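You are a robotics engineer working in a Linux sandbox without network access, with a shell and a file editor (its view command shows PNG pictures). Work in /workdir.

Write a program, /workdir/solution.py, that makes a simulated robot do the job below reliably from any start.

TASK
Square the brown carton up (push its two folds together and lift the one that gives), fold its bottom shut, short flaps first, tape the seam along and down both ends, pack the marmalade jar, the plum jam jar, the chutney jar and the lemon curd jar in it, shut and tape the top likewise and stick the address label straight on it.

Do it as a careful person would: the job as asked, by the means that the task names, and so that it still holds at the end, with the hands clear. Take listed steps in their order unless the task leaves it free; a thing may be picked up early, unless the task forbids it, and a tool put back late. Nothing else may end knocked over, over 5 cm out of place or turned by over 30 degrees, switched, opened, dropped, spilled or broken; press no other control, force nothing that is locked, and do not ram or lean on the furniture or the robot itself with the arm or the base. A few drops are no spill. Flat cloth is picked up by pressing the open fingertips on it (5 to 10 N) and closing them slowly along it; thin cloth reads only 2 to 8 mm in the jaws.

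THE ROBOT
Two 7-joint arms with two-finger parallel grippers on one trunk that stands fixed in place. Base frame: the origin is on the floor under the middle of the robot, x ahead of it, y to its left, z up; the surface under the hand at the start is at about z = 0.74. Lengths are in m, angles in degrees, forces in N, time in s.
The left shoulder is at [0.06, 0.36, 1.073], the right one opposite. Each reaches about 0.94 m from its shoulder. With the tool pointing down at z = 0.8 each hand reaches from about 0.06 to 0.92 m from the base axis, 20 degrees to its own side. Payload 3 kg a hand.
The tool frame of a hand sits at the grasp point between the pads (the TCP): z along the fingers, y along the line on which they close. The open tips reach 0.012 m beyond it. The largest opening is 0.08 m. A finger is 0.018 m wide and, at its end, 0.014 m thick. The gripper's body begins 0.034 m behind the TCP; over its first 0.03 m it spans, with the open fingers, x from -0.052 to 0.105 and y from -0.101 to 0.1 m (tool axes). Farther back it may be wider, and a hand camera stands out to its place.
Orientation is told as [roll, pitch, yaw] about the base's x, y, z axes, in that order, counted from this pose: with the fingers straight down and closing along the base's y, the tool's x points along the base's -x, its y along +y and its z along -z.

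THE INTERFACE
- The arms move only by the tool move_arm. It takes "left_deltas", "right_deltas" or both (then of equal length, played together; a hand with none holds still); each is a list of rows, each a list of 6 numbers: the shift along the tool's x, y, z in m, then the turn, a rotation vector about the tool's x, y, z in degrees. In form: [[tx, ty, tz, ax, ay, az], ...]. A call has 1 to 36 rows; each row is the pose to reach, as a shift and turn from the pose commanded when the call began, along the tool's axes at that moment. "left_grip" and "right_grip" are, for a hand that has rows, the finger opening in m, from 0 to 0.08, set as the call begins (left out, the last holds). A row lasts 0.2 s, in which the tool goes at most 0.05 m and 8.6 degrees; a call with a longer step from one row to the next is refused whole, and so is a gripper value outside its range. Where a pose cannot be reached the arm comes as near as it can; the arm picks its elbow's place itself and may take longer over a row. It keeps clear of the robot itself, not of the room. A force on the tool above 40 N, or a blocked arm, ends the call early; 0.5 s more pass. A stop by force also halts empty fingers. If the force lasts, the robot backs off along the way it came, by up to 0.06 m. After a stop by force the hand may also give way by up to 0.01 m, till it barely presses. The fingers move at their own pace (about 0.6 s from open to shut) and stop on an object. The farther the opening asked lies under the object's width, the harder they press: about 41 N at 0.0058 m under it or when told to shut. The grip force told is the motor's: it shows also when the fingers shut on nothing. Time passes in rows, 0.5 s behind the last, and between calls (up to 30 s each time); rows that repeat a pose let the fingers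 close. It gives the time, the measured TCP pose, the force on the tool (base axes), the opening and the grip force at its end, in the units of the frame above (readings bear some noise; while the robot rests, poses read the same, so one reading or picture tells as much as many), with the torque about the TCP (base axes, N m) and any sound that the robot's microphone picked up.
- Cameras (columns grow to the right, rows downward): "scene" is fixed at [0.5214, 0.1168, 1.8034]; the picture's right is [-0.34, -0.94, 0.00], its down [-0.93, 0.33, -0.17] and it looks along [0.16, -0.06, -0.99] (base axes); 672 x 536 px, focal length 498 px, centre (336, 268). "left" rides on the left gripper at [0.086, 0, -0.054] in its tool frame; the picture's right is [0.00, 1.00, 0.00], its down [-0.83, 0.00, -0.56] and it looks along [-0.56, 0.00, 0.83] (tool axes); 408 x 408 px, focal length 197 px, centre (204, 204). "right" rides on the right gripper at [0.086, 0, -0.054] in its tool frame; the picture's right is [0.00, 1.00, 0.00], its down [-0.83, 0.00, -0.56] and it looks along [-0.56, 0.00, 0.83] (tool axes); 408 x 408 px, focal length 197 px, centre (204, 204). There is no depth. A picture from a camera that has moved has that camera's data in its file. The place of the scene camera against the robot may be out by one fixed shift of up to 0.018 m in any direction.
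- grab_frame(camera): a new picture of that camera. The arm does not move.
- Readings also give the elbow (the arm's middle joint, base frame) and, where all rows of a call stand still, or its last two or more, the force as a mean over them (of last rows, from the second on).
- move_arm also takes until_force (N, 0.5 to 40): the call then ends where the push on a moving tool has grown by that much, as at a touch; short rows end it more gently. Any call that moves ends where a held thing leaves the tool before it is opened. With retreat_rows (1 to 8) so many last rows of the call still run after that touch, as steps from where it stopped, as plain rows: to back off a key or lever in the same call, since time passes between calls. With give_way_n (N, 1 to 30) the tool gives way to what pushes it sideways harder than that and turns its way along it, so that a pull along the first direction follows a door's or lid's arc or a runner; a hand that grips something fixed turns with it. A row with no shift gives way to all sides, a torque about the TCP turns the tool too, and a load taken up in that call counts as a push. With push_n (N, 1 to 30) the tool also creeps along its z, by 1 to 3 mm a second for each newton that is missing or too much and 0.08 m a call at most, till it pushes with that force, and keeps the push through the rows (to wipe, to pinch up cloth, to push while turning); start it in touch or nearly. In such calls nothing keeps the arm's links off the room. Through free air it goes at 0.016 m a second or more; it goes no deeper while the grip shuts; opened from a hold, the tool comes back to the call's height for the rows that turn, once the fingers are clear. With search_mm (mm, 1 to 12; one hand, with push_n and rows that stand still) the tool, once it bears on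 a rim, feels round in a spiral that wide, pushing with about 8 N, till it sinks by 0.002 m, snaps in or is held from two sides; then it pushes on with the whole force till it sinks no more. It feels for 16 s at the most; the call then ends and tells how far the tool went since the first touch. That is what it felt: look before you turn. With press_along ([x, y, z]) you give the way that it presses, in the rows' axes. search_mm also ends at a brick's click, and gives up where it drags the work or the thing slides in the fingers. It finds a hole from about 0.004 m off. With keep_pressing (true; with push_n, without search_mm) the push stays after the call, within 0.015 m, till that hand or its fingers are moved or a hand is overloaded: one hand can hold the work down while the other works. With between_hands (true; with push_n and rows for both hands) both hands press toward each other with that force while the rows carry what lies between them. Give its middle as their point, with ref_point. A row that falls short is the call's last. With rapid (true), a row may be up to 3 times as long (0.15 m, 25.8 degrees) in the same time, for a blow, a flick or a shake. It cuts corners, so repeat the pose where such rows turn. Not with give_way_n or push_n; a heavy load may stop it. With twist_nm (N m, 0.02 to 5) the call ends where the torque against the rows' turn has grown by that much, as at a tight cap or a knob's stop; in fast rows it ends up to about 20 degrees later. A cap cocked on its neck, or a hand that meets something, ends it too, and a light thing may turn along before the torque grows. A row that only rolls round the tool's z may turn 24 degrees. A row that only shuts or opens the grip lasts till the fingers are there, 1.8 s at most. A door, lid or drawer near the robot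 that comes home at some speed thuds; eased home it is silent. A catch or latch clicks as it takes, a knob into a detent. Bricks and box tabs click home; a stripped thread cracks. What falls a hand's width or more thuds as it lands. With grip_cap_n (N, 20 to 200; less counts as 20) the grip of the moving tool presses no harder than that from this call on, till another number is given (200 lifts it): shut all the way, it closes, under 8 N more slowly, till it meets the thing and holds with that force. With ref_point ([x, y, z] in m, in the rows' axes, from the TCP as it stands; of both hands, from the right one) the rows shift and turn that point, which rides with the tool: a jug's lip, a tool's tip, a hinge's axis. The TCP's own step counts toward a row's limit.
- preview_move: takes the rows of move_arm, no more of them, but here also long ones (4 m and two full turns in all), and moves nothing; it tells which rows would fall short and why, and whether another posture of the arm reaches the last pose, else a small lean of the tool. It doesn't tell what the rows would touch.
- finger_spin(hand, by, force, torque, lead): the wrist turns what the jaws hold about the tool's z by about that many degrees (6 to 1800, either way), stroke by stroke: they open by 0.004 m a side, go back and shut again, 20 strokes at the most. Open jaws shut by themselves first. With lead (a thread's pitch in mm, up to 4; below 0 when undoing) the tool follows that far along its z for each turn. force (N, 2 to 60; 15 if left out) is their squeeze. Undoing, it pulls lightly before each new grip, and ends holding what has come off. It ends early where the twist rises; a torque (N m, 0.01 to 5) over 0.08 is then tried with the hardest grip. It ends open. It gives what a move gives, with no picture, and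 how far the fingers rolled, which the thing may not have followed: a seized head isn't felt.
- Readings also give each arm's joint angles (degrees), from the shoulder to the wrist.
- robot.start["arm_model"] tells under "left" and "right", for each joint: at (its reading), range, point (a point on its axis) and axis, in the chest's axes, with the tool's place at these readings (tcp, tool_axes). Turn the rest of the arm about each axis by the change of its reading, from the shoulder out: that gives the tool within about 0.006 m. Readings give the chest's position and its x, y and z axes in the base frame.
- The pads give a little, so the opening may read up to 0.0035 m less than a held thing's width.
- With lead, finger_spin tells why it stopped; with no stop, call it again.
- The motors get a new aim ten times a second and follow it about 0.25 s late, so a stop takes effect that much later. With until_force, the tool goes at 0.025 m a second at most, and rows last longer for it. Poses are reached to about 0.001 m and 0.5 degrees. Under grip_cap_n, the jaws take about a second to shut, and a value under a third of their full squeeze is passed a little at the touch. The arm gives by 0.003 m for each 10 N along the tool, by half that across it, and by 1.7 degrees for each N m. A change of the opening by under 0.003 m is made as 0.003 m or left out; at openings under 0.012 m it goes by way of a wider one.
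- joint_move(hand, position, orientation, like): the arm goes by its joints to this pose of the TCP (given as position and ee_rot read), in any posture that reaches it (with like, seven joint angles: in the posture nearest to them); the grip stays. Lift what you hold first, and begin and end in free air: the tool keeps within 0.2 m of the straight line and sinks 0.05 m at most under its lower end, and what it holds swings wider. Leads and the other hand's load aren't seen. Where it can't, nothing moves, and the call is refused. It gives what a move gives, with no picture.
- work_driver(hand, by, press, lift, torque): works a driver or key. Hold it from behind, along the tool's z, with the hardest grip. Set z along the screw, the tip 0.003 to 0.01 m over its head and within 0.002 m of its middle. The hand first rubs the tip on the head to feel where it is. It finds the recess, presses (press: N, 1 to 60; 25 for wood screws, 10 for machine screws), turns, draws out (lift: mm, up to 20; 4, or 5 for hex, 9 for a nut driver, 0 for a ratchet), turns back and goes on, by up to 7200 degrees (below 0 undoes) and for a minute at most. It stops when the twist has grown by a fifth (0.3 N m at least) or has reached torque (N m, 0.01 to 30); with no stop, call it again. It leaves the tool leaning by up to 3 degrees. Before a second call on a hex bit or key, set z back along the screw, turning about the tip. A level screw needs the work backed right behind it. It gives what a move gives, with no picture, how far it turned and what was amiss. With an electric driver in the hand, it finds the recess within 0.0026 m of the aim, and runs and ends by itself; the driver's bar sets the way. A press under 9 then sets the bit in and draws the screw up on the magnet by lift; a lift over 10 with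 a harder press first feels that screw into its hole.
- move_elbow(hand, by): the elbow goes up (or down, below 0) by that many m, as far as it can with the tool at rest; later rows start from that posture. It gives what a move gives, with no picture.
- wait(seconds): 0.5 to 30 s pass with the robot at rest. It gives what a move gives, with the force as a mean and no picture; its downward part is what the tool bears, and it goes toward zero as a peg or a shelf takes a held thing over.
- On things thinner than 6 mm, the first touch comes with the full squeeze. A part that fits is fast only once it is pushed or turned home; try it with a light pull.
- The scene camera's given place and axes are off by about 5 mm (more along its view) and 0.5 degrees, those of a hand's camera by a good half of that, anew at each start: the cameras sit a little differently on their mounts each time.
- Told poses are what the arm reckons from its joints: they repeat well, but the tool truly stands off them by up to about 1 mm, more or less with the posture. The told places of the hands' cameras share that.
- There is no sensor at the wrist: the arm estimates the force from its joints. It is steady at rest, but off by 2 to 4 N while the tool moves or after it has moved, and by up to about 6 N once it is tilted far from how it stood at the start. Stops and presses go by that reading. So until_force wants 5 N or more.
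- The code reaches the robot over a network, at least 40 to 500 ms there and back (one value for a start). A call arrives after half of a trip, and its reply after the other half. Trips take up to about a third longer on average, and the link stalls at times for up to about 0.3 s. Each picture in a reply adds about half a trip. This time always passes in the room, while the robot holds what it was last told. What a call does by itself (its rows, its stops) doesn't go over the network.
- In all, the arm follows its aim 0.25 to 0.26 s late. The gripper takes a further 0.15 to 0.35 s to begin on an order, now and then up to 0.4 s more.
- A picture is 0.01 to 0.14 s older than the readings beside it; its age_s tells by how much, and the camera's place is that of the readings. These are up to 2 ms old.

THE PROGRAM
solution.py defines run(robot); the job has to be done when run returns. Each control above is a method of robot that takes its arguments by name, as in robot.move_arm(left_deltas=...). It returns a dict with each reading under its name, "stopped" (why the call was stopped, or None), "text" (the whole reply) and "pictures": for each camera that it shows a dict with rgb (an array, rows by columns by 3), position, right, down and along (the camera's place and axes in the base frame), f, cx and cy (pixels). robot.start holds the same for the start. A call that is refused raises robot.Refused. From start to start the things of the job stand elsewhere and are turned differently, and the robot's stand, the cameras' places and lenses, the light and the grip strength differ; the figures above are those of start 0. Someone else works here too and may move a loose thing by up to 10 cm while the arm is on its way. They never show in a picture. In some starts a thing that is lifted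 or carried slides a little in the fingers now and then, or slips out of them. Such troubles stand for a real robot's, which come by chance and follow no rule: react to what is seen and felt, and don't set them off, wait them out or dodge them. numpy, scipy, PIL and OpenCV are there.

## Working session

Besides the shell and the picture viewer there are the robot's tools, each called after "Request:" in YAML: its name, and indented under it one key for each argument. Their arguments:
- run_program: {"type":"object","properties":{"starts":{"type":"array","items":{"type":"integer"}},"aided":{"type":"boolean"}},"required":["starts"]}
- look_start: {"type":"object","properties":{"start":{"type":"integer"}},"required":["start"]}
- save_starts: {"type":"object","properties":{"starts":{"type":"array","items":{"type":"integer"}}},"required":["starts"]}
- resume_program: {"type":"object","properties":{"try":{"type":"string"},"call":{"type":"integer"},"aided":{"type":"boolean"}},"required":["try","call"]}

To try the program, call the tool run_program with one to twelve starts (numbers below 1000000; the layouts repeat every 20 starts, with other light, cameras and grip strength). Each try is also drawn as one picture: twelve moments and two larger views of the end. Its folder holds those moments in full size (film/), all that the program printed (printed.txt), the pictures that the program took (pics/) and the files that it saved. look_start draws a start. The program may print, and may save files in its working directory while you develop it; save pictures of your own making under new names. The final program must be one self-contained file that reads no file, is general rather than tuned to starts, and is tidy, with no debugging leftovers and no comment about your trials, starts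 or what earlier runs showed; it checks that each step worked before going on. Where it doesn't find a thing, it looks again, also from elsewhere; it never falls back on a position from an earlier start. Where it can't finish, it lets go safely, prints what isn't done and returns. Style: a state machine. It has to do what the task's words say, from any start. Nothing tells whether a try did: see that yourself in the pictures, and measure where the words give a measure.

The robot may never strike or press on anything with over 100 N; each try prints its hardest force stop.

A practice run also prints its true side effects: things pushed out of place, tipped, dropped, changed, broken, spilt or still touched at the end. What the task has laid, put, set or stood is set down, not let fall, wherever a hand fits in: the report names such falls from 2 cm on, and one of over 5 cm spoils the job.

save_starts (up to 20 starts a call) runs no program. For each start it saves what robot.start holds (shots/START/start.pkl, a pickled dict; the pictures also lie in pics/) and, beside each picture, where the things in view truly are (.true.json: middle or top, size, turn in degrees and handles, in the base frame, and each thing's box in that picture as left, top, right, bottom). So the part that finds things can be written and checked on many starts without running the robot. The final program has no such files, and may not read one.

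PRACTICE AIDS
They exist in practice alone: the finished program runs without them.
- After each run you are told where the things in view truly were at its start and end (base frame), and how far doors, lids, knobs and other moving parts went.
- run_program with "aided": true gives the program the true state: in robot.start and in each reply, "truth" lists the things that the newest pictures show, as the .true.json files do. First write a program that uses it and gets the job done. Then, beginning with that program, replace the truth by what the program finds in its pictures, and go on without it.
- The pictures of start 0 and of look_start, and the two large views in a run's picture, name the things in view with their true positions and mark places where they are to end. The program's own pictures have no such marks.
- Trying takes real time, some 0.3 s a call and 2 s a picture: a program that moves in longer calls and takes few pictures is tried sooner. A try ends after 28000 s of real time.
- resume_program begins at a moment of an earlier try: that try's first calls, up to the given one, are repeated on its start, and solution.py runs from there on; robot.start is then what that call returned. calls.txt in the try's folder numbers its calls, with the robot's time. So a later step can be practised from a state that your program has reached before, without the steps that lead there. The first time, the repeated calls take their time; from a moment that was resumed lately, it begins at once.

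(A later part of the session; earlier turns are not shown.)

```bash
cd /workdir && cat steps.py
```

```text
from lib import *
def lean(u,t): return frame(z=-UP*cosd(t)+u*sind(t),x=u)
def square(b,o,yaw0,W,yaw1,top=120):
    u,w=axes(yaw0); A0=o-.105*u; M0=o+.075*u
    def L(s,z): R=lean(u,5); return A0+s*u+UP*z-R@V(.009,0,.012),R
    def Rr(s,z): R=lean(u,4); return A0+s*u+UP*z-R@V(-.009,0,.005),R
    b.go2([L(-.007,.15),L(-.007,.02)],[Rr(.367,.15),Rr(.367,.03)],0,0)
    b.go2([L(-.007,.002)],[Rr(.367,.009)],v=0.01)
    b.go2([L(.005,.002),L(.005,.006),L(.009,.006)],[Rr(.355,.009),Rr(.355,.028),Rr(.351,.028)],v=0.004)
    def both(a,rho,k,f,lift):
        u,w=axes(yaw0+(yaw1-yaw0)*f); M=M0+(W-M0)*f
        ab=.21*(u*cosd(rho)-UP*sind(rho)); bc=.15*(u*cosd(a-rho)+UP*sind(a-rho))
        A=M-u*((ab+bc)@u)/2+UP*(.0045+lift-ab[2]); C=A+ab+bc; d=unit(C-A)
        Rl,Rq=lean(u,max(5,a-rho-27)),lean(u,max(4,math.degrees(math.asin(d[2]))))
        return (A+d*(k/2-.002*min(1,a/60))-UP*.001-Rl@V(.009,0,.012),Rl),(C-d*(k/2-.003*min(1,a/60))-Rq@V(-.009,0,.005),Rq)
    def seq(P): b.go2([p[0] for p in P],[p[1] for p in P],v=.02,w=6)
    rho=lambda a:np.interp(a,[8,25,60,76,120,140],[1,2,4,8,28,40])
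    seq([both(a,rho(a),np.interp(a,[8,20,40,80],[.018,.012,.008,.004]),np.interp(a,[50,top],[0,1]),0) for a in [10,12,14,16,18,20,23,26,29,32]+list(range(36,top+1,4))])
    brief(tr(b),'top')
    seq([both(a,np.interp(a,[55,76,120,140],[1,6,28,40]),0,1,0) for a in range(top-4,54,-4)])
    u,w=axes(yaw1); pl,Rl=b.cmd['left']; pr,Rq=b.cmd['right']
    b.go2([(pl-.02*u+.02*UP,Rl),(pl-.05*u+.25*UP,rpy(0,0,yaw1+90))],[(pr+.02*u+.02*UP,Rq),(pr+.08*u+.15*UP,lean(u,0)),([.45,-.6,1.1],rpy())])
def tipup(b,o,yaw,th,dest,az=20):
    u,w=axes(yaw); h=0.15*sind(th)+0.005
    c=o+u*(0.15*cosd(th)-.105+.055); M=o+u*.075*cosd(th)
    def RP(t):
        d=w*cosd(az)+u*sind(az); return frame(z=d*sind(t)-UP*cosd(t),x=np.cross(UP,d))
    R0=RP(62); P=c-0.110*w+UP*(h+0.020); d=unit(R0[:,2]*V(1,1,0))
    b.go('left',(P-0.07*d+0.1*UP,RP(30)),(P-0.07*d+0.01*UP,R0),grip=0.08)
    b.go('left',(P,R0),v=0.02); b.grip('left',0,5); ft(b,'left','pinch'); brief(tr(b,name='pinch'),'pinch')
    def tip(a):
        e=np.interp(a,[0,60,90],[20,25,5]); lw,lz=-0.177-.06*cosd(e),h+.06*sind(e); f=min(a/70,1)
        return c+(dest-M)*f+w*(0.127-(.127+h/2)*f+lw*cosd(a)+lz*sind(a))+UP*(-lw*sind(a)+lz*cosd(a)+0.006*(1-a/90)),rot(u,-(a+np.interp(a,[0,60,90],[0,0,-25])))@R0
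    for a0,a1 in((0,45),(45,70),(70,90)):
        b.go('left',*[tip(a) for a in np.linspace(a0,a1,8)[1:]]); ft(b,'left',a1); brief(tr(b,name='t%d'%a1),'t%d'%a1)
    b.grip('left',0.04,4); b.go('left',(b.cmd['left'][0]-0.12*b.cmd['left'][1][:,2],None))
def standpose(T,k='bottom'):
    f=V(*T['brown carton front %s flap'%k]['pivot']); g=V(*T['brown carton back %s flap'%k]['pivot'])
    a=unit(V(*T['brown carton front %s flap'%k]['axis'])*V(1,1,0)); c=(f+g)/2
    if a[1]>0: a=-a
    return c,a,np.cross(UP,a)
def shortpose(c,u,s,phi,r=.04,ln=20,off=0):
    """s=-1 left end, +1 right end; inner open finger pushes the flap"""
    inw=-s*u; R=frame(z=-UP*cosd(ln)+inw*sind(ln),y=-u)
    tip=c-UP*.004+s*u*.103+r*(inw*sind(phi)+UP*cosd(phi))+(.009+off)*(-inw*cosd(phi)+UP*sind(phi))
    return tip-R@V(0,s*.047,.005),R
def longpose(c,u,s,psi,r=.045,ln=40,off=0,du=0):
    """s=-1 front flap, +1 back flap; closed fingers, camera outward"""
    w=np.cross(UP,u); inw=-s*w; R=frame(z=-UP*cosd(ln)+inw*sind(ln),x=-inw)
    tip=c+du*u+s*w*.074+r*(inw*sind(psi)+UP*cosd(psi))+(.011+off)*(-inw*cosd(psi)+UP*sind(psi))
    return tip-R@V(0,0,.004),R
def above(q,d): return q[0]+UP*d,q[1]
GRIP=V(-.055,-.0165,0); RG=Rot.from_euler('y',-27,degrees=True).as_matrix()@rpy()
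def gtool(r,t,phi): G=gunR(t,phi); return r+G@(GRIP-ROLLER),G@RG
def holdpose(p,az,t):
    d=V(cosd(az),sind(az),0); R=frame(z=d*sind(t)-UP*cosd(t),x=-d); return p-R@V(.009,0,.012),R
def boxpose(T,z=.917):
    t=T['brown carton']; u,w=axes(t['yaw']); c=V(*t['centre'])+.0755*w; c[2]=z; return c,u,w
def roller(T,c,u):
    t=T.get('red tape gun')
    if not t: return None
    w=np.cross(UP,u); g=V(*t['centre'])-c; d=V(*t['handles'][0])-V(*t['centre'])
    phi=math.degrees(math.atan2(d[2],d@u))+10; r=g+gunR(u,phi)@ROLLER
    return 'roller u%.3f z%.3f phi%.1f lat%.1f w%.3f'%(r@u,r[2],phi,math.degrees(math.asin(d@w/.0954)),g@w)
def endhold(c,u,d=0,ln=28):
    R=frame(z=-UP*cosd(ln)+u*sind(ln),x=-u); return c-.078*u+UP*(.002+d)-R@V(.009,0,.012),R
def halftape(b,c,u):
    def P(a,z,f): return gtool(c+a*u+UP*z,u,f)
    b.go('right',P(.1,.06,55),P(0,.05,55),P(0,.026,55))
    b.go('right',P(0,0,55),v=.004,until_force=5); ff(b,'touch')
    z=b.pose('right')[0][2]-P(0,0,55)[0][2]-.002; print('z',z)
    b.go('right',P(0,z,55),P(.096,z,55),v=.008); ff(b,'top')
    b.go('right',P(.105,.028,50),P(.132,.02,25),P(.132,-.001,12),v=.01,w=5); ff(b,'corner')
    b.go('right',P(.10,-.001,12),v=.004,until_force=5); ff(b,'wall')
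    a=(b.pose('right')[0]-P(0,0,12)[0])@u-.002; print('a',a,roller(tr(b),c,u))
    b.go('right',P(a,-.001,12),P(a,-.052,12),v=.006); ff(b,'leg')
    b.go('right',P(.14,-.052,12),P(.22,-.02,35),P(.28,.05,55),v=.025,w=6); ff(b,'off')
def spin(b,c,by,F=12):
    a0,a1=-90-by/2,-90+by/2; turns=max(1,round(abs(by)/45))
    def S(f,z):
        R=rpy(0,0,a0+(a1-a0)*f); k=.022*min(1,1.5*turns*f,1.5*turns*(1-f))
        return c+UP*(.014+z)+k*V(cosd(360*turns*f),sind(360*turns*f),0),R
    b.go('left',(c+UP*.08,rpy(0,0,-90)),S(0,.04),S(0,.002),grip=.08)
    b.grip('left',None,4,push_n=F); b.sync('left')
    z=b.pose('left')[0][2]-c[2]-.014
    b.play({'left':[S(f,z) for f in np.linspace(0,1,9*turns+1)[1:]]},push_n=F); b.sync('left')
    b.go('left',S(1,.05))
def putgun(b,g,yaw):
    G=rot(UP,yaw); p=g+G@GRIP
    b.go('right',(p+UP*.25,G@rpy()),(p+UP*.04,G@RG))
    b.go('right',(p-UP*.01,G@RG),v=.005,until_force=5); ff(b,'gun down'); print(b.pose('right')[0]-p)
    b.grip('right',.06,4); b.go('right',(p+G@RG@V(0,0,-.08),G@RG),(p+UP*.25,G@rpy()))
def tumble(b,c,u,dest,yaw1,gap=.05,sq=.004):
    w=np.cross(UP,u); yaw0=math.degrees(math.atan2(u[1],u[0])); m0=c-UP*.0885
    def H(s,f,off,lift=0):
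        a=-90*f; Q=rot(UP,(yaw1-yaw0)*f)@rot(u,a); n=-s*u
        R=rot(u,45)@frame(z=n-UP,x=n+UP); p=s*u*(.1083+off)-.04*w+UP*(.0885-.04)-R@V(.009,0,.012)
        m=m0+(dest-m0)*f; m[2]=.74+.0885*cosd(a)+.0765*abs(sind(a))+lift
        return m+Q@p,Q@R
    def two(*ks,**kw): b.go2([H(-1,*k) for k in ks],[H(1,*k) for k in ks],**kw)
    b.go2([above(H(-1,0,.03),.1),H(-1,0,.015)],[above(H(1,0,.03),.1),H(1,0,.015)],gap,gap); b.show('near',q=1)
    two((0,-sq),v=.005); b.show('squeeze')
    two((0,-sq,.015),*[(f,-sq,.015) for f in np.linspace(0,1,16)[1:]],(1,-sq,.001),v=.02); b.show('turned',q=1); brief(tr(b,name='turned'))
    two((1,.02),v=.01); two((1,.04,.12))
def flippose(c,u,s,a,z,off,t0=44,t1=-27):
    """a = turn of the box, z = height of the contact"""
    n=-s*u; t=np.interp(a,[0,90,180],[t0,0,t1]); R=frame(z=n*cosd(t)-UP*sind(t),x=-UP)
    R=rot(u,-a)@R; p=V(c[0],c[1],z)+s*u*(.1083+off+.012*cosd(t)+.009*abs(sind(t)))
    return p,R
def press(b,h,F,d=-UP,n=4,**kw):
    b.grip(h,None,n,push_n=F,press_along=[float(x) for x in b.cmd[h][1].T@d],**kw); b.sync(h)
def flip(b,c,u,dest=None,yaw1=None,sq=.003,gap=.06):
    yaw0=math.degrees(math.atan2(u[1],u[0])); dest=c if dest is None else dest; yaw1=yaw0 if yaw1 is None else yaw1
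    def H(s,a,z,off): f=a/180; return flippose(c+(dest-c)*f,axes(yaw0+(yaw1-yaw0)*f)[0],s,a,z,off)
    def two(*ks,**kw): b.go2([H(-1,*k) for k in ks],[H(1,*k) for k in ks],**kw)
    mid=lambda s:(c+s*u*.22+UP*.12,rpy(0,0,yaw0+90+s*70))
    b.go2([mid(-1),H(-1,0,.95,.04),H(-1,0,.847,.015)],[mid(1),H(1,0,.95,.04),H(1,0,.847,.015)],gap,gap); b.show('near',q=1)
    two((0,.847,-sq),v=.005); b.show('squeeze')
    two((0,.9,-sq),*[(a,.93,-sq) for a in range(15,91,15)],v=.02); b.show('90')
    two(*[(a,.93,-sq) for a in range(105,181,15)],(180,.84,-sq),v=.02); b.show('180',q=1); brief(tr(b,name='turned'))
    two((180,.812,-sq),v=.006); b.show('down'); two((180,.812,.015),v=.01); two((180,.83,.03),(180,.98,.06))
QH=[10.7,-3.6,4.8,123.7,0.3,59.9,15.4]
def tumble(b,c,u,dest,yaw1,sq=.004):
    yaw0=math.degrees(math.atan2(u[1],u[0]))
    def H(s,a,off,lift=0):
        f=a/90; u,w=axes(yaw0+(yaw1-yaw0)*f); Q=rot(u,-a)
        m=c+(dest-c)*f; m[2]=.74+.0885*cosd(a)+.0765*sind(a)+lift
        return m+Q@(s*u*(.1203+off)-.057*w+UP*.069),rot(u,70-a)@frame(z=-s*u,x=UP)
    def two(*ks,**kw): b.go2([H(-1,*k) for k in ks],[H(1,*k) for k in ks],**kw)
    mid=lambda s:(c+s*u*.22+UP*.12,rpy(0,0,yaw0+90))
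    b.go2([mid(-1),H(-1,0,.05,.06),H(-1,0,.015)],[mid(1),H(1,0,.05,.06),H(1,0,.015)],0,0); b.show('near',q=1)
    two((0,-sq),v=.005); b.show('squeeze')
    two((0,-sq,.01),*[(a,-sq,.01) for a in range(10,91,10)],v=.02); b.show('turned',q=1); brief(tr(b,('left',),name='turned'))
    two((90,-sq,0),(90,.015),v=.005); two((90,.04,.12))
def tipup2(b,M,yaw,dest,far=.054,h=.155,up=-.05,az=20):
    u,w=axes(yaw); c=M+u*up
    def RP(t):
        d=w*cosd(az)+u*sind(az); return frame(z=d*sind(t)-UP*cosd(t),x=np.cross(UP,d))
    R0=RP(62); P=c-0.110*w+UP*(h+0.012); d=unit(R0[:,2]*V(1,1,0))
    b.go('left',(P-0.07*d+0.1*UP,RP(30)),(P-0.07*d+0.01*UP,R0),grip=0.08)
    b.go('left',(P,R0),v=0.02); b.grip('left',0,5); ft(b,'left','pinch'); brief(tr(b,name='pinch'),'pinch')
    def tip(a):
        e=np.interp(a,[0,60,90],[12,20,3]); lw,lz=-far-.05-.06*cosd(e),h+.06*sind(e); f=min(a/70,1)
        return c+(dest-M)*f+w*(far-(far+h/2)*f+lw*cosd(a)+lz*sind(a))+UP*(-lw*sind(a)+lz*cosd(a)+0.006*(1-a/90)),rot(u,-(a+np.interp(a,[0,60,90],[0,0,-27])))@R0
    for a0,a1 in((0,45),(45,90)):
        b.go('left',*[tip(a) for a in np.linspace(a0,a1,8)[1:]]); ft(b,'left',a1); brief(tr(b,name='t%d'%a1),'t%d'%a1)
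    b.grip('left',0.04,4); b.go('left',(b.cmd['left'][0]-0.12*b.cmd['left'][1][:,2],None))
def spreadpose(c,d,half,a,ln=22,r=.06):
    R=frame(z=-UP*cosd(ln)-d*sind(ln),x=d)
    tip=c+d*half+r*(d*sind(a)+UP*cosd(a))+.012*(-d*cosd(a)+UP*sind(a))
    return tip-R@V(0,0,.004),R
def spread(b,c,d,half,top=135,ln=22):
    P=lambda s,a:spreadpose(c,s*d,half,a,ln)
    A=[-7]+list(range(5,top+1,10))
    b.go2([above(P(-1,-7),.06)],[above(P(1,-7),.06)],0,0); b.show('over',q=1)
    b.go2([P(-1,a) for a in A],[P(1,a) for a in A],v=.015); b.show('spread',q=1)
    b.go2([P(-1,100),above(P(-1,80),.1)],[P(1,100),above(P(1,80),.1)],v=.025)
def jar(b,p,q,yaw):
    R=rpy(0,0,yaw); P=lambda a,z:(V(a[0],a[1],z),R)
    b.go('left',P(p,.93),P(p,.83),grip=.066); b.go('left',P(p,.793),v=.02); b.grip('left',0,4); g=b.gap('left')
    b.go('left',P(p,.85),P(p,.96),v=.03); f=b.force('left')
    b.go('left',P(q,.96),P(q,.86)); b.go('left',P(q,.812),v=.015); print('jar',g,b.gap('left'),f,b.force('left'))
    b.grip('left',.056,3); b.go('left',P(q,.96))
def arc(hinge,d,a,face,r,k=.011):
    """centre of the fingertip that holds a flap at a degrees inward; d outward; face = outward lean of the finger's face"""
    e=lambda a:UP*cosd(a)-d*sind(a); n=lambda a:d*cosd(a)+UP*sind(a)
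    if a<-face: return hinge+.076*e(a)-(.076-r)*e(-face)+k*n(-face)
    return hinge+r*e(a)+k*n(a)
def short2(c,u,s,a):
    ln=np.interp(a,[-40,30],[13,20]); R=frame(z=-UP*cosd(ln)-s*u*sind(ln),y=-u)
    return arc(c-UP*.004+s*u*.104,s*u,a,ln-11,np.interp(a,[0,90],[.058,.042]),.009)-R@V(0,s*.047,.005),R
def long2(c,u,s,a):
    d=s*np.cross(UP,u); ln=np.interp(a,[-40,30],[20,42]); R=frame(z=-UP*cosd(ln)-d*sind(ln),x=d)
    return arc(c+d*.075,d,a,ln,np.interp(a,[0,90],[.058,.048]))-R@V(0,0,.004),R
def out(q,d): return q[0]+d,q[1]
def along(b,h,d): return [float(x) for x in b.cmd[h][1].T@d]
def handover(b,c,u):
    w=np.cross(UP,u); Lq=long2(c,u,-1,85); Rq=out(long2(c,u,1,90),u*.065); E=endhold(c,u,.008)
    b.go2([out(Lq,-u*.05),out(E,-w*.022)],[Rq],v=.012,w=7)
    b.go('left',E,E,grip=.05,v=.008); b.go('left',endhold(c,u,.001),v=.004)
    press(b,'left',18,keep_pressing=True)
    b.go('right',above(Rq,.03),out(Rq,UP*.12+u*.12),(V(.55,-.5,1.06),rpy(0,0,60)),(V(.52,-.53,1.06),rpy()))
def getgun(b,g,yaw):
    G=rot(UP,yaw); p=g+G@GRIP
    b.go('right',(p+UP*.1,G@rpy()),(p,G@rpy()),grip=.06); b.grip('right',0,5)
    b.go('right',(p+UP*.12,None),v=.02); b.go('right',(p+UP*.3,None))
def halftape2(b,c,u):
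    def P(a,z,f): return gtool(c+a*u+UP*z,u,f)
    def stroke(poses,d,F):
        b.play({'right':[b.cmd['right']]*5+b.path(b.cmd['right'],poses,.008,5)},push_n=F,press_along=along(b,'right',d)); b.sync('right')
    b.go('right',P(.1,.07,55),P(0.003,.05,55),P(0.003,.022,55))
    stroke([P(.096,.022,55)],-UP,7); ff(b,'top'); print(b.pose('right')[0]-P(.096,0,55)[0])
    b.go('right',P(.105,.03,50),P(.132,.02,25),P(.132,-.001,12),P(.127,-.001,12),v=.012,w=6)
    stroke([P(.127,-.052,12)],-u,7); ff(b,'leg'); print((b.pose('right')[0]-P(0,0,12)[0])@u)
    b.go('right',P(.14,-.052,12),P(.22,-.02,35),P(.28,.06,55),v=.025,w=6); ff(b,'off')
def getlabel(b,e,yaw,t=50):
    d=V(cosd(yaw),sind(yaw),0); R=frame(z=d*sind(t)-UP*cosd(t),x=np.cross(UP,d)); z=R[:,2]
    p=e+d*.017+UP*.001-.012*z
    b.go('left',(p-.06*z+UP*.1,frame(z=d*.4-UP,x=np.cross(UP,d))),(p-.05*z,R),grip=.04); b.go('left',(p,R),v=.012); tr(b,('left',),'l0')
    b.grip('left',0,4); ft(b,'left','pinch'); tr(b,('left',),'l1')
    b.go('left',(p-.03*z+UP*.02,R),v=.008); ft(b,'left','peel'); tr(b,('left',),'l2')
    b.go('left',(p-.08*z+UP*.12,R),v=.02); ft(b,'left','up'); print(tr(b,('left','scene'),'l3').get('address label'))
def nearfinger(c,u,a,gap=.06):
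    w=np.cross(UP,u); r=.045; e=UP*cosd(a)+w*sind(a); n=-w*cosd(a)+UP*sind(a)
    p,R=endhold(c-.075*w+r*e+n*.002+w*gap/2,u); return p,R
def handover(b,c,u):
    w=np.cross(UP,u); Lg=lambda a:long2(c,u,-1,a)
    b.go('left',Lg(60),Lg(30),above(Lg(15),.05),v=.025)
    b.go('left',above(nearfinger(c,u,10),.06),nearfinger(c,u,10),grip=.06)
    b.go('left',*[nearfinger(c,u,a) for a in range(20,81,10)],nearfinger(c,u,86),v=.015); brief(tr(b,name='near'))
    press(b,'left',18,keep_pressing=True); ff(b,'hold')
    Rq=b.cmd['right']
    b.go('right',above(Rq,.03),out(Rq,UP*.12+u*.12),(V(.55,-.5,1.06),rpy(0,0,60)),(V(.52,-.53,1.06),rpy()))
HOLD={'beta':36.,'roller':None}
def gtool(r,t,phi):
    G=gunR(t,phi); R=G@Rot.from_euler('y',-HOLD['beta'],degrees=True).as_matrix()@rpy()
    return (r+G@(GRIP-ROLLER) if HOLD['roller'] is None else r-R@HOLD['roller']),R
def measure(b,name=None):
    t=tr(b,('left','right'),name)['red tape gun']; p,R=b.pose('right'); g=R.T@(V(*t['centre'])-p); d=R.T@(V(*t['handles'][0])-V(*t['centre']))
    HOLD['beta']=be=math.degrees(math.atan2(-d[2],d[0])); Gt=(Rot.from_euler('y',-be,degrees=True).as_matrix()@rpy()).T
    HOLD['roller']=g+Gt@ROLLER; print('beta %.1f'%be,'grip',np.round(-Gt.T@g,4),'roller',np.round(HOLD['roller'],4))
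def halftape2(b,c,u,tag=''):
    def P(a,z,f): return gtool(c+a*u+UP*z,u,f)
    def stroke(poses,d,F):
        b.play({'right':[b.cmd['right']]*5+b.path(b.cmd['right'],poses,.008,5)},push_n=F,press_along=along(b,'right',d)); b.sync('right')
    b.go('right',P(.1,.07,55),P(0.003,.04,55)); measure(b,'hover'+tag); b.go('right',P(0.003,.022,55))
    stroke([P(.096,.022,55)],-UP,7); ff(b,'top'); print(b.pose('right')[0]-P(.096,0,55)[0])
    b.go('right',P(.105,.03,50),P(.132,.02,25),P(.132,-.001,12),P(.127,-.001,12),v=.012,w=6); measure(b)
    stroke([P(.127,-.052,12)],-u,7); ff(b,'leg'); print((b.pose('right')[0]-P(0,0,12)[0])@u)
    b.go('right',P(.14,-.052,12),P(.22,-.02,35),P(.28,.06,55),v=.025,w=6); ff(b,'off'); measure(b)
def halftape3(b,c,u,tag=''):
    def P(a,z,f): return gtool(c+a*u+UP*z,u,f)
    b.go('right',P(.1,.07,55),P(0.003,.04,55)); measure(b,'hover'+tag); b.go('right',P(0.003,.024,55),v=.01)
    b.play({'right':[b.cmd['right']]*6+b.path(b.cmd['right'],[P(.098,.024,55)],.008,5)},push_n=7,press_along=along(b,'right',-UP)); b.sync('right'); ff(b,'top')
    b.go('right',P(.105,.03,50),P(.134,.02,25),P(.134,-.002,12),v=.012,w=6); tr(b,('left',),'corner'+tag)
    b.go('right',P(.10,-.002,12),v=.004,until_force=5); ff(b,'wall')
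    a=(b.pose('right')[0]-P(0,0,12)[0])@u-.0045; print('a',a)
    b.go('right',P(a,-.002,12),P(a,-.002,12),v=.006); ff(b,'pressed')
    b.go('right',P(a,-.025,12),v=.005); ff(b,'leg1')
    b.go('right',P(a,-.05,12),v=.005); ff(b,'leg2')
    b.go('right',P(.14,-.05,12),P(.22,-.02,35),P(.28,.06,55),v=.025,w=6); ff(b,'off'); measure(b)
```

```bash
cd /workdir && cat src/a_base.py src/b_pic.py dev.py
```

```text
"""Erect a flat carton, tape its bottom, pack four jars, tape its top and label it.

Lengths are in metres and angles in degrees, in the robot's base frame. A carton's own
axes are u (along its long walls, from the robot's left to its right) and w (away from
the robot). Everything is located with the two hand cameras.
"""
import math
from dataclasses import dataclass, replace
from functools import cached_property

import cv2
import numpy as np
from scipy.spatial.transform import Rotation

TABLE = 0.74
HANDS = ('left', 'right')
SHOULDER = {'left': np.array([.06, .36, 1.073]), 'right': np.array([.06, -.36, 1.073])}
EASY_POSTURE = [10.7, -3.6, 4.8, 123.7, 0.3, 59.9, 15.4]
OPEN = .08


class Setback(Exception):
    """A step did not come out as planned."""


# ---------------------------------------------------------------- geometry

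def vec(*values):
    return np.array(values, float)


UP = vec(0, 0, 1)
DOWNWARD = np.diag([-1., 1., -1.])


def sind(a):
    return math.sin(math.radians(a))


def cosd(a):
    return math.cos(math.radians(a))


def wrap(a, period=360):
    return (a + period / 2) % period - period / 2


def unit(v):
    return v / np.linalg.norm(v)


def heading(yaw):
    return vec(cosd(yaw), sind(yaw), 0)


def turn(axis, angle):
    return Rotation.from_rotvec(unit(axis) * angle, degrees=True).as_matrix()


def angle_between(a, b):
    return math.degrees(Rotation.from_matrix(a.T @ b).magnitude())


def down(yaw=0.):
    """Tool axes with the fingers straight down and the camera looking towards yaw."""
    return turn(UP, yaw) @ DOWNWARD


def tool_axes(z, x):
    """Tool axes with the fingers along z and the camera on the side x."""
    z = unit(z)
    x = unit(x - z * (x @ z))
    return np.column_stack([x, np.cross(z, x), z])


def leaning(toward, angle, camera):
    """Tool axes with the fingers pointing down and, by angle, toward a level direction."""
    return tool_axes(toward * sind(angle) - UP * cosd(angle), camera)


def tip_at(point, axes, tip=(0, 0, 0)):
    """The tool pose that brings a point given in tool axes to a place."""
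    return point - axes @ vec(*tip), axes


def moved(pose, shift):
    return pose[0] + shift, pose[1]


def above(pose, height):
    return moved(pose, UP * height)


@dataclass(frozen=True)
class Place:
    """A position and heading on the table."""
    x: float = 0.
    y: float = 0.
    yaw: float = 0.

    @property
    def u(self):
        return heading(self.yaw)

    @property
    def w(self):
        return heading(self.yaw + 90)

    def at(self, u=0., w=0., z=TABLE):
        return vec(self.x, self.y, z) + u * self.u + w * self.w

    def toward(self, other, share):
        return Place(self.x + (other.x - self.x) * share, self.y + (other.y - self.y) * share,
                     self.yaw + (other.yaw - self.yaw) * share)

    def distance(self, other):
        return math.hypot(self.x - other.x, self.y - other.y)

    def shifted(self, u=0., w=0., yaw=0.):
        return Place(*self.at(u, w)[:2], self.yaw + yaw)


# ---------------------------------------------------------------- pictures

WOOD = vec(205, 155, 85)
PAD_OUTLINE = np.array([(-4.5, -23.5), (-8.5, -20.5), (-20.5, 3.5), (-8.5, 24.5), (7.5, 24.5), (12.5, 14.5),
                        (11.5, 7.5), (17.5, -.5), (17.5, -12.5), (13.5, -22.5)])
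PAD_SEEN_AT = vec(.044, .0385, .0937)
DIRECTIONS = 12


def ramp(value, low, high):
    return np.clip((value - low) / (high - low), 0, 1)


def blur(image, sigma):
    return cv2.GaussianBlur(image, (0, 0), sigma)


def peak(scores):
    """Column and row of the best score, to a fraction of a cell."""
    row, col = np.unravel_index(np.argmax(scores), scores.shape)

    def fine(line, i):
        if not 0 < i < len(line) - 1:
            return i
        return i + (line[i + 1] - line[i - 1]) / (2 * (2 * line[i] - line[i - 1] - line[i + 1]) + 1e-9)
    return vec(fine(scores[row], col), fine(scores[:, col], row))


def mount_error(shot):
    """How far a hand camera sits off its told place, from where it sees its open finger pads."""
    light = np.asarray(shot['rgb'], np.float32).max(2)
    pad = np.zeros((71, 71), np.uint8)
    cv2.fillPoly(pad, [np.int32((PAD_OUTLINE + 35) * 16)], 255, cv2.LINE_AA, 4)
    pad = np.float32(pad) / 255
    rim = blur(pad, 3) - pad
    seen = []
    for image in (light, light[:, ::-1]):
        window = image[228:342, 54:168]
        dark, bright = np.percentile(window, (3, 50))
        scores = cv2.matchTemplate(np.float32(ramp(window, dark, (dark + bright) / 2)), rim, cv2.TM_CCORR)
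        seen.append(peak(scores) + (54 + 35.5, 228 + 35.5))
    (left, left_row), (right, right_row) = seen
    right = light.shape[1] - right
    depth = 2 * PAD_SEEN_AT[0] * shot['f'] / (right - left)
    middle = vec((left + right) / 2 - shot['cx'], (left_row + right_row) / 2 - shot['cy'], shot['f'])
    error = PAD_SEEN_AT * (0, 1, 1) - middle * depth / shot['f']
    return error if np.linalg.norm(error) < .011 else np.zeros(3)


class Picture:
    """One frame of a hand camera with its corrected place and colours."""

    def __init__(self, shot, tool, gap, mount, gains):
        self.rgb = np.float32(np.asarray(shot['rgb']) * gains)
        self.axes = np.array([shot['right'], shot['down'], shot['along']], float)
        self.eye = vec(*shot['position']) + mount @ self.axes
        self.focal = shot['f']
        self.centre = vec(shot['cx'], shot['cy']) - .5
        self.clear = self.free_view(tool, gap)

    def project(self, points):
        local = (points - self.eye) @ self.axes.T
        return self.centre + self.focal * local[..., :2] / np.maximum(local[..., 2:], 1e-3)

    def free_view(self, tool, gap):
        """1 where the hand does not hide the view."""
        clear = np.ones(self.rgb.shape[:2], np.uint8)
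        parts = [[(x, y, z) for x in (-.01, .024) for y in (-.1, .1) for z in (-.034, -.05)]]
        for side in (-1, 1):
            parts.append([(x * half, side * (gap / 2 + y), z) for x in (-1, 1)
                          for half, z, ys in ((.011, .014, (-.002, .012)), (.015, -.036, (0, .036))) for y in ys])
        for part in parts:
            corners = self.project(tool[0] + np.array(part) @ tool[1].T)
            cv2.fillConvexPoly(clear, cv2.convexHull(np.int32(corners)), 0)
        clear[[0, -1]] = clear[:, [0, -1]] = 0
        return np.float32(cv2.erode(clear, np.ones((5, 5))))

    def sample(self, image, points):
        """Values of an image at a grid of points in space."""
        pixels = np.float32(np.clip(self.project(points), -9, 999))
        return cv2.remap(image, pixels[..., 0], pixels[..., 1], cv2.INTER_LINEAR)

    @cached_property
    def colours(self):
        """For each kind of surface, how much each pixel looks like it (0 to 1)."""
        red, green, blue = np.moveaxis(blur(self.rgb, .6) + 3, 2, 0)
        warm, yellow = np.log(red / green), np.log(green / blue)
        neutral = ramp(warm, .25, .15) * ramp(yellow, .42, .28)
        kinds = {'red': ramp(warm, .75, 1.05) * ramp(yellow, .75, .5),
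                 'tray': ramp(warm, .45, .65) * ramp(yellow, .45, .3),
                 'tape': ramp(warm + .5 * yellow, .78, .98) * ramp(yellow, .6, .8),
                 'white': neutral * ramp(green, 110, 160),
                 'black': ramp(red, 125, 95) * ramp(warm, .3, .15),
                 'lid': ramp(cv2.morphologyEx(blue, cv2.MORPH_CLOSE, np.ones((3, 3))), 90, 125)}
        return {kind: np.float32(share * self.clear) for kind, share in kinds.items()}

    @cached_property
    def edges(self):
        """Thin maps of the sharp edges, one for each direction of the edge's normal."""
        sharp = blur(self.rgb, .9) - .8 * blur(self.rgb, 3)
        sharp *= 160 / (blur(self.rgb.mean(2), 4) + 30)[..., None]
        dx, dy = cv2.Scharr(sharp, -1, 1, 0) / 32, cv2.Scharr(sharp, -1, 0, 1) / 32
        maps = []
        for k in range(DIRECTIONS):
            c, s = cosd(180 * k / DIRECTIONS), sind(180 * k / DIRECTIONS)
            across = np.linalg.norm(c * dx + s * dy, axis=2)
            along = np.linalg.norm(c * dy - s * dx, axis=2)
            beside = [cv2.warpAffine(across, vec(1, 0, d * c, 0, 1, d * s).reshape(2, 3), across.shape[::-1])
                      for d in (-1, 1)]
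            strength = np.maximum(across - 2 * along - .4, 0) * (across >= np.maximum(*beside))
            maps.append(np.float32(strength / (strength + 1.5) * self.clear))
        return maps

    @cached_property
    def edge_fields(self):
        """The edge maps spread widely and narrowly, with no reward for mere clutter."""
        return {sigma: np.array([2.5 * sigma * (blur(m, sigma) - blur(m, 3 * sigma)) * self.clear
                                 for m in self.edges]) for sigma in (1, 2.5)}

import glob,pickle,json,sys,numpy as np,cv2
from PIL import Image
def build():
    src=''.join(open(f).read() for f in sorted(glob.glob('/workdir/src/*.py'))); open('/workdir/job.py','w').write(src)
build()
sys.path.insert(0,'/workdir')
from job import *
CAM=vec(.086,0,-.054); CAX=np.array([[0,1,0],[-.8268,0,-.5625],[-.5625,0,.8268]])
def shot(name):
    d=json.load(open(name+'.json')); d['rgb']=np.array(Image.open(name+'.png').convert('RGB')); return d
def toolof(s):
    R=np.array([s['right'],s['down'],s['along']]).T@CAX; return vec(*s['position'])-R@CAM,R
def things(n):
    T={}
    for f in sorted(glob.glob('/workdir/shots/%d/pics/*.true.json'%n)):
        for t in json.load(open(f))['things']: T[t['name']]=t
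    return T
def pic(name,gap=.08,cal=None,gains=None):
    s=shot(name); c=shot(cal) if cal else s; m=mount_error(c)
    if gains is None:
        p=Picture(c,toolof(c),.08,m,1); X,Y=np.meshgrid(np.arange(.56,.75,.01),np.arange(-.6,.5,.01)); P=np.stack([X,Y,0*X+TABLE],-1)
        gains=WOOD/np.median(p.sample(p.rgb,P)[p.sample(p.clear,P)>.9],0)
    return Picture(s,toolof(s),gap,m,gains)
def sheet(ims,n=4,out='/workdir/v/a.png'):
    ims=[np.uint8(np.clip(i if i.ndim==3 else np.dstack([i*255]*3),0,255)) for i in ims]
    while len(ims)%n: ims.append(0*ims[0])
    Image.fromarray(np.vstack([np.hstack(ims[i:i+n]) for i in range(0,len(ims),n)])).save(out)
```

```bash
cd /workdir && for r in 020 023 024 044 045 048 050 051 052; do echo "=== $r"; cat $(ls -d runs/${r}_start* | head -1)/solution.py; done; cat kin.py; cat m.py
```

```text
=== 020
import sys
sys.path.insert(0,'/workdir')
from steps import *
def run(robot):
    b=Bot(robot); T={t['name']:t for t in robot.start['truth']}
    o,yaw=flatpose(T); W=V(.52,-.22,.74)
    square(b,o,yaw,W,-115)
    T=tr(b,name='rest'); brief(T,'rest'); o,yaw=flatpose(T)
    tipup(b,o,yaw,wall(T),W)
    T=tr(b,('scene','left'),'stand'); brief(T,'stand')
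    for n,t in T.items():
        if 'bottom flap' in n: print(n,t['pivot'],t['axis'],t['handles'])
=== 023
import sys
sys.path.insert(0,'/workdir')
from steps import *
def run(robot):
    b=Bot(robot); c=V(.5185,-.217,.917); u=V(-.5408,-.8412,0)
    def P(s,a): return shortpose(c,u,s,a,r=np.interp(a,[120,165],[.04,.028]),ln=np.interp(a,[130,165],[20,13]))
    def arc(a0,a1):
        A=np.linspace(a0,a1,int(abs(a1-a0)/8)+2); b.go2([P(-1,a) for a in A],[P(1,a) for a in A],v=.008)
        print(a1,b.force('left'),b.force('right')); brief(tr(b,name='s%d'%a1),str(a1))
    arc(130,168); arc(168,60)
    b.go2([above(b.cmd['left'],.12)],[above(b.cmd['right'],.12)],0,0)
    T=tr(b); c=V(*T['brown carton inside']['top']); c[2]=.917; u,w=axes(T['brown carton inside']['yaw'])
    def P(s,a,**k): return longpose(c,u,s,a,**k)
    Rl=P(-1,0,off=.03); Rr=P(1,0,off=.03)
    b.go('left',above(Rl,.12))
    b.go('right',(c+.2*w+.15*u+.2*UP,rpy(0,0,60)),above(Rr,.12))
    b.go2([Rl],[Rr])
    def arc(a0,a1):
        A=np.linspace(a0,a1,int(abs(a1-a0)/8)+2); b.go2([P(-1,a) for a in A],[P(1,a) for a in A],v=.008)
        print(a1,b.force('left'),b.force('right')); brief(tr(b,name='l%d'%a1),str(a1))
    arc(0,25); arc(25,60); arc(60,92); arc(92,25)
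=== 024
import sys
sys.path.insert(0,'/workdir')
from steps import *
def run(robot):
    b=Bot(robot); c=V(.528,-.221,.917); u,w=axes(-122)
    g=V(.54,-.528,.769); G=rot(UP,3); p=g+G@GRIP
    b.go2([above(b.cmd['left'],.12)],[above(b.cmd['right'],.12),(c+.2*w+.2*u+.25*UP,rpy(0,0,60)),(p+UP*.25,G@rpy())],0,0)
    R=frame(z=-UP,x=u); 
    b.go('left',(c+UP*.12,R),(c+UP*.07,R),grip=.06)
    b.go('left',(c+UP*.0145,R),v=.01); ft(b,'left','press')
    c2=V(.45,-.22,.917); u2,w2=axes(-90)
    b.go('left',(c2+UP*.0145,frame(z=-UP,x=u2)),v=.01,w=4); ft(b,'left','drag'); brief(tr(b,name='drag'),'drag')
    b.go('left',(c2+UP*.1,None),v=.02)
    T=tr(b); brief(T); c,u,w=boxpose(T)
    H=holdpose(c+.05*u+UP*.002,-42,48)
    b.go2([above(H,.12),above(H,.065)],[(p+UP*.1,G@rpy()),(p,G@rpy())],.08,.06)
    b.go('left',above(H,.025),v=.01); b.go('left',H,v=.006,grip=.04); ft(b,'left','hold'); brief(tr(b,name='hold'),'hold')
    b.grip('right',0,5)
    b.go('right',(p+UP*.12,None),v=.02); b.go('right',(p+UP*.3,None)); ft(b,'right','lift'); gun(tr(b,('right',),'lift'))
    b.go('right',gtool(c+.25*u+.08*w+UP*.1,u,70),gtool(c+.08*w+UP*.14,u,90),gtool(c-.16*u+.05*w+UP*.1,u,105),gtool(c-.15*u+UP*.02,u,120),gtool(c-.14*u-UP*.045,u,125))
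    ft(b,'right','wall'); T=tr(b,name='wall'); gun(T); brief(T); print(c,u)
=== 044
import sys
sys.path.insert(0,'/workdir')
from steps import *
def run(robot):
    b=Bot(robot); c=V(.469,-.2245,.843); u,w=axes(-121)
    b.go2([(c-.17*u+UP*.2,rpy(0,0,-60))],[(c+.17*u+UP*.2,rpy(0,0,60))])
    spread(b,c-UP*.004,u,.104,ln=15); T=tr(b,name='short'); brief(T)
    b.go('right',(V(.5,-.55,1.1),rpy()))
    c,u,w=standpose(tr(b,('left','scene')),'top'); print(c,u); yaw=math.degrees(math.atan2(w[1],w[0]))
    for p,(i,j) in zip([(.456,.064),(.538,.063),(.458,.146),(.54,.145)],[(1,-1),(1,1),(-1,-1),(-1,1)]):
        jar(b,p,c+.033*i*u+.033*j*w,yaw); brief(tr(b,('left',),'j%d%d'%(i,j)))
=== 045
import sys
sys.path.insert(0,'/workdir')
from steps import *
def run(robot):
    b=Bot(robot); c=V(.4685,-.2235,.843); u,w=axes(-122.7); yaw=-32.7
    S=lambda s,a:short2(c,u,s,a); Lg=lambda s,a:long2(c,u,s,a)
    def look(tag): b.show(tag); brief(tr(b,('scene',),tag))
    b.go2([out(S(-1,-70),-u*.015+UP*.12),out(S(-1,-70),-u*.015)],[out(S(1,-70),u*.015+UP*.12),out(S(1,-70),u*.015)],.08,.08)
    A=range(-70,121,10)
    b.go2([S(-1,a) for a in A],[S(1,a) for a in A],v=.02); look('short')
    b.go2([S(-1,70),above(S(-1,50),.07)],[S(1,70),above(S(1,50),.07)],v=.025); look('rest')
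    Rh=frame(z=-UP*cosd(6)-w*sind(6),x=w); H=lambda z:(c+w*.046+UP*(z-.843),Rh)
    b.go2([(c-.16*w-.08*u+UP*.16,rpy(0,0,yaw)),out(Lg(-1,-70),-w*.015+UP*.1),out(Lg(-1,-70),-w*.015)],[(c+.16*u+UP*.17,rpy(0,0,yaw+90)),(c+.06*w+.05*u+UP*.14,rpy(0,0,yaw+170)),H(.92)],0,.08)
    b.go('right',H(.826),v=.015); look('hold')
    b.go('left',*[Lg(-1,a) for a in range(-70,1,10)],v=.02); look('L0')
    b.go('left',*[Lg(-1,a) for a in range(10,41,10)],Lg(-1,45),v=.02); look('L45')
    b.go('right',H(.93),v=.025); b.go('right',out(Lg(1,-70),w*.015+UP*.08),out(Lg(1,-70),w*.015),grip=0); look('left')
    b.go('right',*[Lg(1,a) for a in range(-70,41,10)],v=.02); look('R40')
    A=range(50,93,7)
    b.go2([Lg(-1,a) for a in A],[Lg(1,a) for a in A],v=.015); look('92')
    b.go2([Lg(-1,50),above(Lg(-1,30),.07)],[Lg(1,50),above(Lg(1,30),.07)],v=.025); look('end')
=== 048
import sys
sys.path.insert(0,'/workdir')
from steps import *
def run(robot):
    b=Bot(robot); c=V(.4675,-.2245,.843); u,w=axes(-122.3)
    Lg=lambda a:long2(c,u,-1,a); Rg=lambda a:out(long2(c,u,1,a),u*.045)
    b.go('right',above(b.cmd['right'],.105),v=.025); b.go('right',out(Rg(-70),w*.015+UP*.08),out(Rg(-70),w*.015),grip=0)
    b.go('right',*[Rg(a) for a in range(-70,41,10)],v=.02)
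    A=range(52,89,9)
    b.go2([Lg(a) for a in A],[Rg(a) for a in A],v=.015); ff(b,'88'); press(b,'right',12); ff(b,'pin'); brief(tr(b))
    handover(b,c,u); ff(b,'hold'); T=tr(b,name='hold'); brief(T)
    if T['brown carton front top flap']['now']<85: return
    getgun(b,V(.541,-.527,.769),3); halftape2(b,c,u); brief(tr(b,('left','scene'),'taped'))
=== 050
import sys
sys.path.insert(0,'/workdir')
from steps import *
def run(robot):
    b=Bot(robot); c=V(.4635,-.2226,.843); u,w=axes(-118); measure(b)
    b.go('left',endhold(c,u,.06),endhold(c,u,.02),grip=.05); b.go('left',endhold(c,u,.001),v=.004); press(b,'left',18,keep_pressing=True)
    halftape3(b,c,u)
    b.go('left',above(b.cmd['left'],.1),(V(.45,0.05,1.06),rpy(0,0,-60)))
    t=tr(b,('right',))['red tape gun']
    g=V(.541,-.527,.769); G=rot(UP,3); R=G@Rot.from_euler('y',-HOLD['beta'],degrees=True).as_matrix()@rpy(); p=g+G@ROLLER-R@HOLD['roller']
    b.go('right',(p+UP*.25,G@rpy()),(p+UP*.04,R))
    b.go('right',(p-UP*.01,R),v=.005,until_force=5); ff(b,'gun down'); print(b.pose('right')[0]-p)
    b.grip('right',.06,4); b.go('right',(p+R@V(0,0,-.08),R),(p+UP*.25,G@rpy()))
    b.go('right',look_pose(c+u*.1-UP*.03,.2,rpy(0,0,62))); brief(tr(b,('right','scene'),'put'))
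    b.go('right',(V(.5,-.5,1.06),rpy()))
    getlabel(b,V(.644,.118,.815)-.057*V(cosd(3),sind(3),0),3)
=== 051
import sys
sys.path.insert(0,'/workdir')
from steps import *
def run(robot):
    b=Bot(robot); c=V(.4625,-.2245,.845); u,w=axes(-118)
    def RL(az,t): d=V(cosd(az),sind(az),0); return frame(z=d*sind(t)-UP*cosd(t),x=np.cross(UP,d))
    def st(t,cams=('left','scene')):
        T=tr(b,cams,t); l=T.get('address label'); ff(b,t); brief(T)
        if l: print('   label',np.round(np.array([u,w,UP])@(V(*l['centre'])-c),4),l['yaw'],l['tilt'],l['foot_top_z'])
    m=c+w*.028; far=m+u*.05
    def L(h): return far-u*np.interp(h,[.03,.05,.07,.084],[.102,.095,.084,.073])+UP*h,RL(-118,50)
    b.go('left',(V(.53,.1,1.05),RL(3,15)),(V(.53,-.05,1.05),RL(-118,15)),L(.12)); b.show('over',q=1)
    Rr=frame(z=-UP*cosd(10)-u*sind(10),x=u); F=lambda a,z,s=0:(m+a*u+s*w+UP*(z+.0135),Rr)
    b.go('right',(V(.45,-.45,1.05),rpy(0,0,62)),F(.12,.1),grip=0); st('a',('right','left'))
    b.go('left',L(.084),L(.07),L(.05),L(.03),v=.006); st('b',('right','left'))
    b.go('right',F(.04,.015)); b.go('right',F(.04,-.01),v=.003,until_force=6); st('c',('right','left'))
    b.grip('left',.012,3); st('d',('left',))
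    b.go('left',out(L(.03),-u*.02+UP*.008),out(L(.03),-u*.05+UP*.03),v=.006); st('e',('right','left'))
    b.go('left',out(L(.03),-u*.12+UP*.15))
    b.go('right',F(.04,.06),F(.12,.1)); st('f',('right','scene'))
=== 052
import sys,pickle
sys.path.insert(0,'/workdir')
from steps import *
def run(robot):
    b=Bot(robot); T={t['name']:t for t in robot.start['truth']}; D={}
    def shot(h,name):
        p=b.snap(h); p['rgb']=np.asarray(p['rgb'],np.uint8); p['tool']=b.pose(h); p['gap']=b.gap(h); D[name]=p
        for t in b.truth: T[t['name']]=t
    b.go2([(V(.38,.2,1.2),rpy())],[(V(.38,-.32,1.2),rpy())]); shot('left','L'); shot('right','R')
    t=T['brown carton']; u,w=axes(t['yaw']); m=V(*t['centre'])+.075*u; m[2]=.74
    J=np.mean([t['centre'] for k,t in T.items() if k.endswith('jar')],0); g=T['red tape gun']; G=rot(UP,g['yaw'])
    b.go2([(V(J[0]+.02,J[1],.98),rpy())],[(m+V(-.03,0,.32),rpy())]); shot('left','tray'); shot('right','flat')
    l=T['address label']; d=axes(l['yaw']+90)[0]
    b.go2([(V(*l['centre'])+UP*.16+.0*d,rpy(0,0,l['yaw']+90))],[(V(*g['centre'])+G@GRIP+UP*.17,G@rpy())]); shot('left','label'); shot('right','gun')
    pickle.dump((D,T),open('data.pkl','wb'))
import numpy as np,pickle,math
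from scipy.spatial.transform import Rotation as Rot
from lib import *
_d=pickle.load(open('/workdir/shots/0/start.pkl','rb'))
def rodr(a,t):
    K=np.array([[0,-a[2],a[1]],[a[2],0,-a[0]],[-a[1],a[0],0]]); return np.eye(3)+math.sin(t)*K+(1-math.cos(t))*K@K
class Arm:
    def __init__(s,h):
        m=_d['arm_model'][h]; s.at=np.radians(m['at']); s.rng=np.radians(m['range']); c=V(0,0,1.073)
        s.pt=np.array(m['point'])+c; s.ax=np.array([unit(a) for a in m['axis']]); s.tcp=V(*m['tcp'])+c; s.R=np.array(m['tool_axes']).T
    def fk(s,q):
        R=np.eye(3);t=np.zeros(3);P=[];A=[]
        for i in range(7):
            P.append(R@s.pt[i]+t);A.append(R@s.ax[i])
            Ri=rodr(s.ax[i],q[i]-s.at[i]); t=R@(s.pt[i]-Ri@s.pt[i])+t; R=R@Ri
        return R@s.tcp+t,R@s.R,np.array(P),np.array(A)
    def ik(s,p,R,q,it=60,center=0.05):
        q=q.copy(); mid=s.rng.mean(1); half=(s.rng[:,1]-s.rng[:,0])/2
        for k in range(it):
            x,Rx,P,A=s.fk(q); e=np.r_[p-x,0.3*Rot.from_matrix(R@Rx.T).as_rotvec()]
            J=np.vstack([np.cross(A,x-P).T,0.3*A.T]); Ji=J.T@np.linalg.inv(J@J.T+1e-4*np.eye(6))
            n=(q-mid)/half; dq=Ji@e
            if k<it-8: dq+=(np.eye(7)-Ji@J)@(-center*10*n**5)
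            dq*=min(1,0.3/max(1e-9,abs(dq).max())); q=np.clip(q+dq,s.rng[:,0],s.rng[:,1])
        x,Rx,P,A=s.fk(q)
        return q,np.linalg.norm(p-x)+0.003*ang(R,Rx)
    def margin(s,q): return np.degrees(np.minimum(q-s.rng[:,0],s.rng[:,1]-q).min())
    def solve(s,p,R,n=8,seed=0):
        g=np.random.default_rng(seed); out=[]
        for k in range(n):
            q0=s.at if k==0 else np.clip(s.at+g.normal(size=7)*[0.7,0.5,0.7,0.3,1.2,0.6,1.5],s.rng[:,0],s.rng[:,1])
            q,e=s.ik(np.asarray(p,float),R,q0)
            if e<0.002: out.append(q)
        return out
    def track(s,poses,q):
        qs=[];worst=0
        for p,R in poses:
            q,e=s.ik(np.asarray(p,float),R,q,it=20); qs.append(q); worst=max(worst,e)
        return np.array(qs),worst
ARM={h:Arm(h) for h in('left','right')}
def deg(q): return np.round(np.degrees(q)).astype(int).tolist()
import sys
from PIL import Image
d=sys.argv[1]; names=sys.argv[2:]; S=408; n=min(4,len(names)); m=(len(names)+n-1)//n
o=Image.new('RGB',(S*n,S*m))
for i,k in enumerate(names):
    a=Image.open(f'{d}/{k}.png').convert('RGB'); a.thumbnail((S,S)); o.paste(a,(S*(i%n),S*(i//n)))
o.save('/workdir/v/a.png')
```

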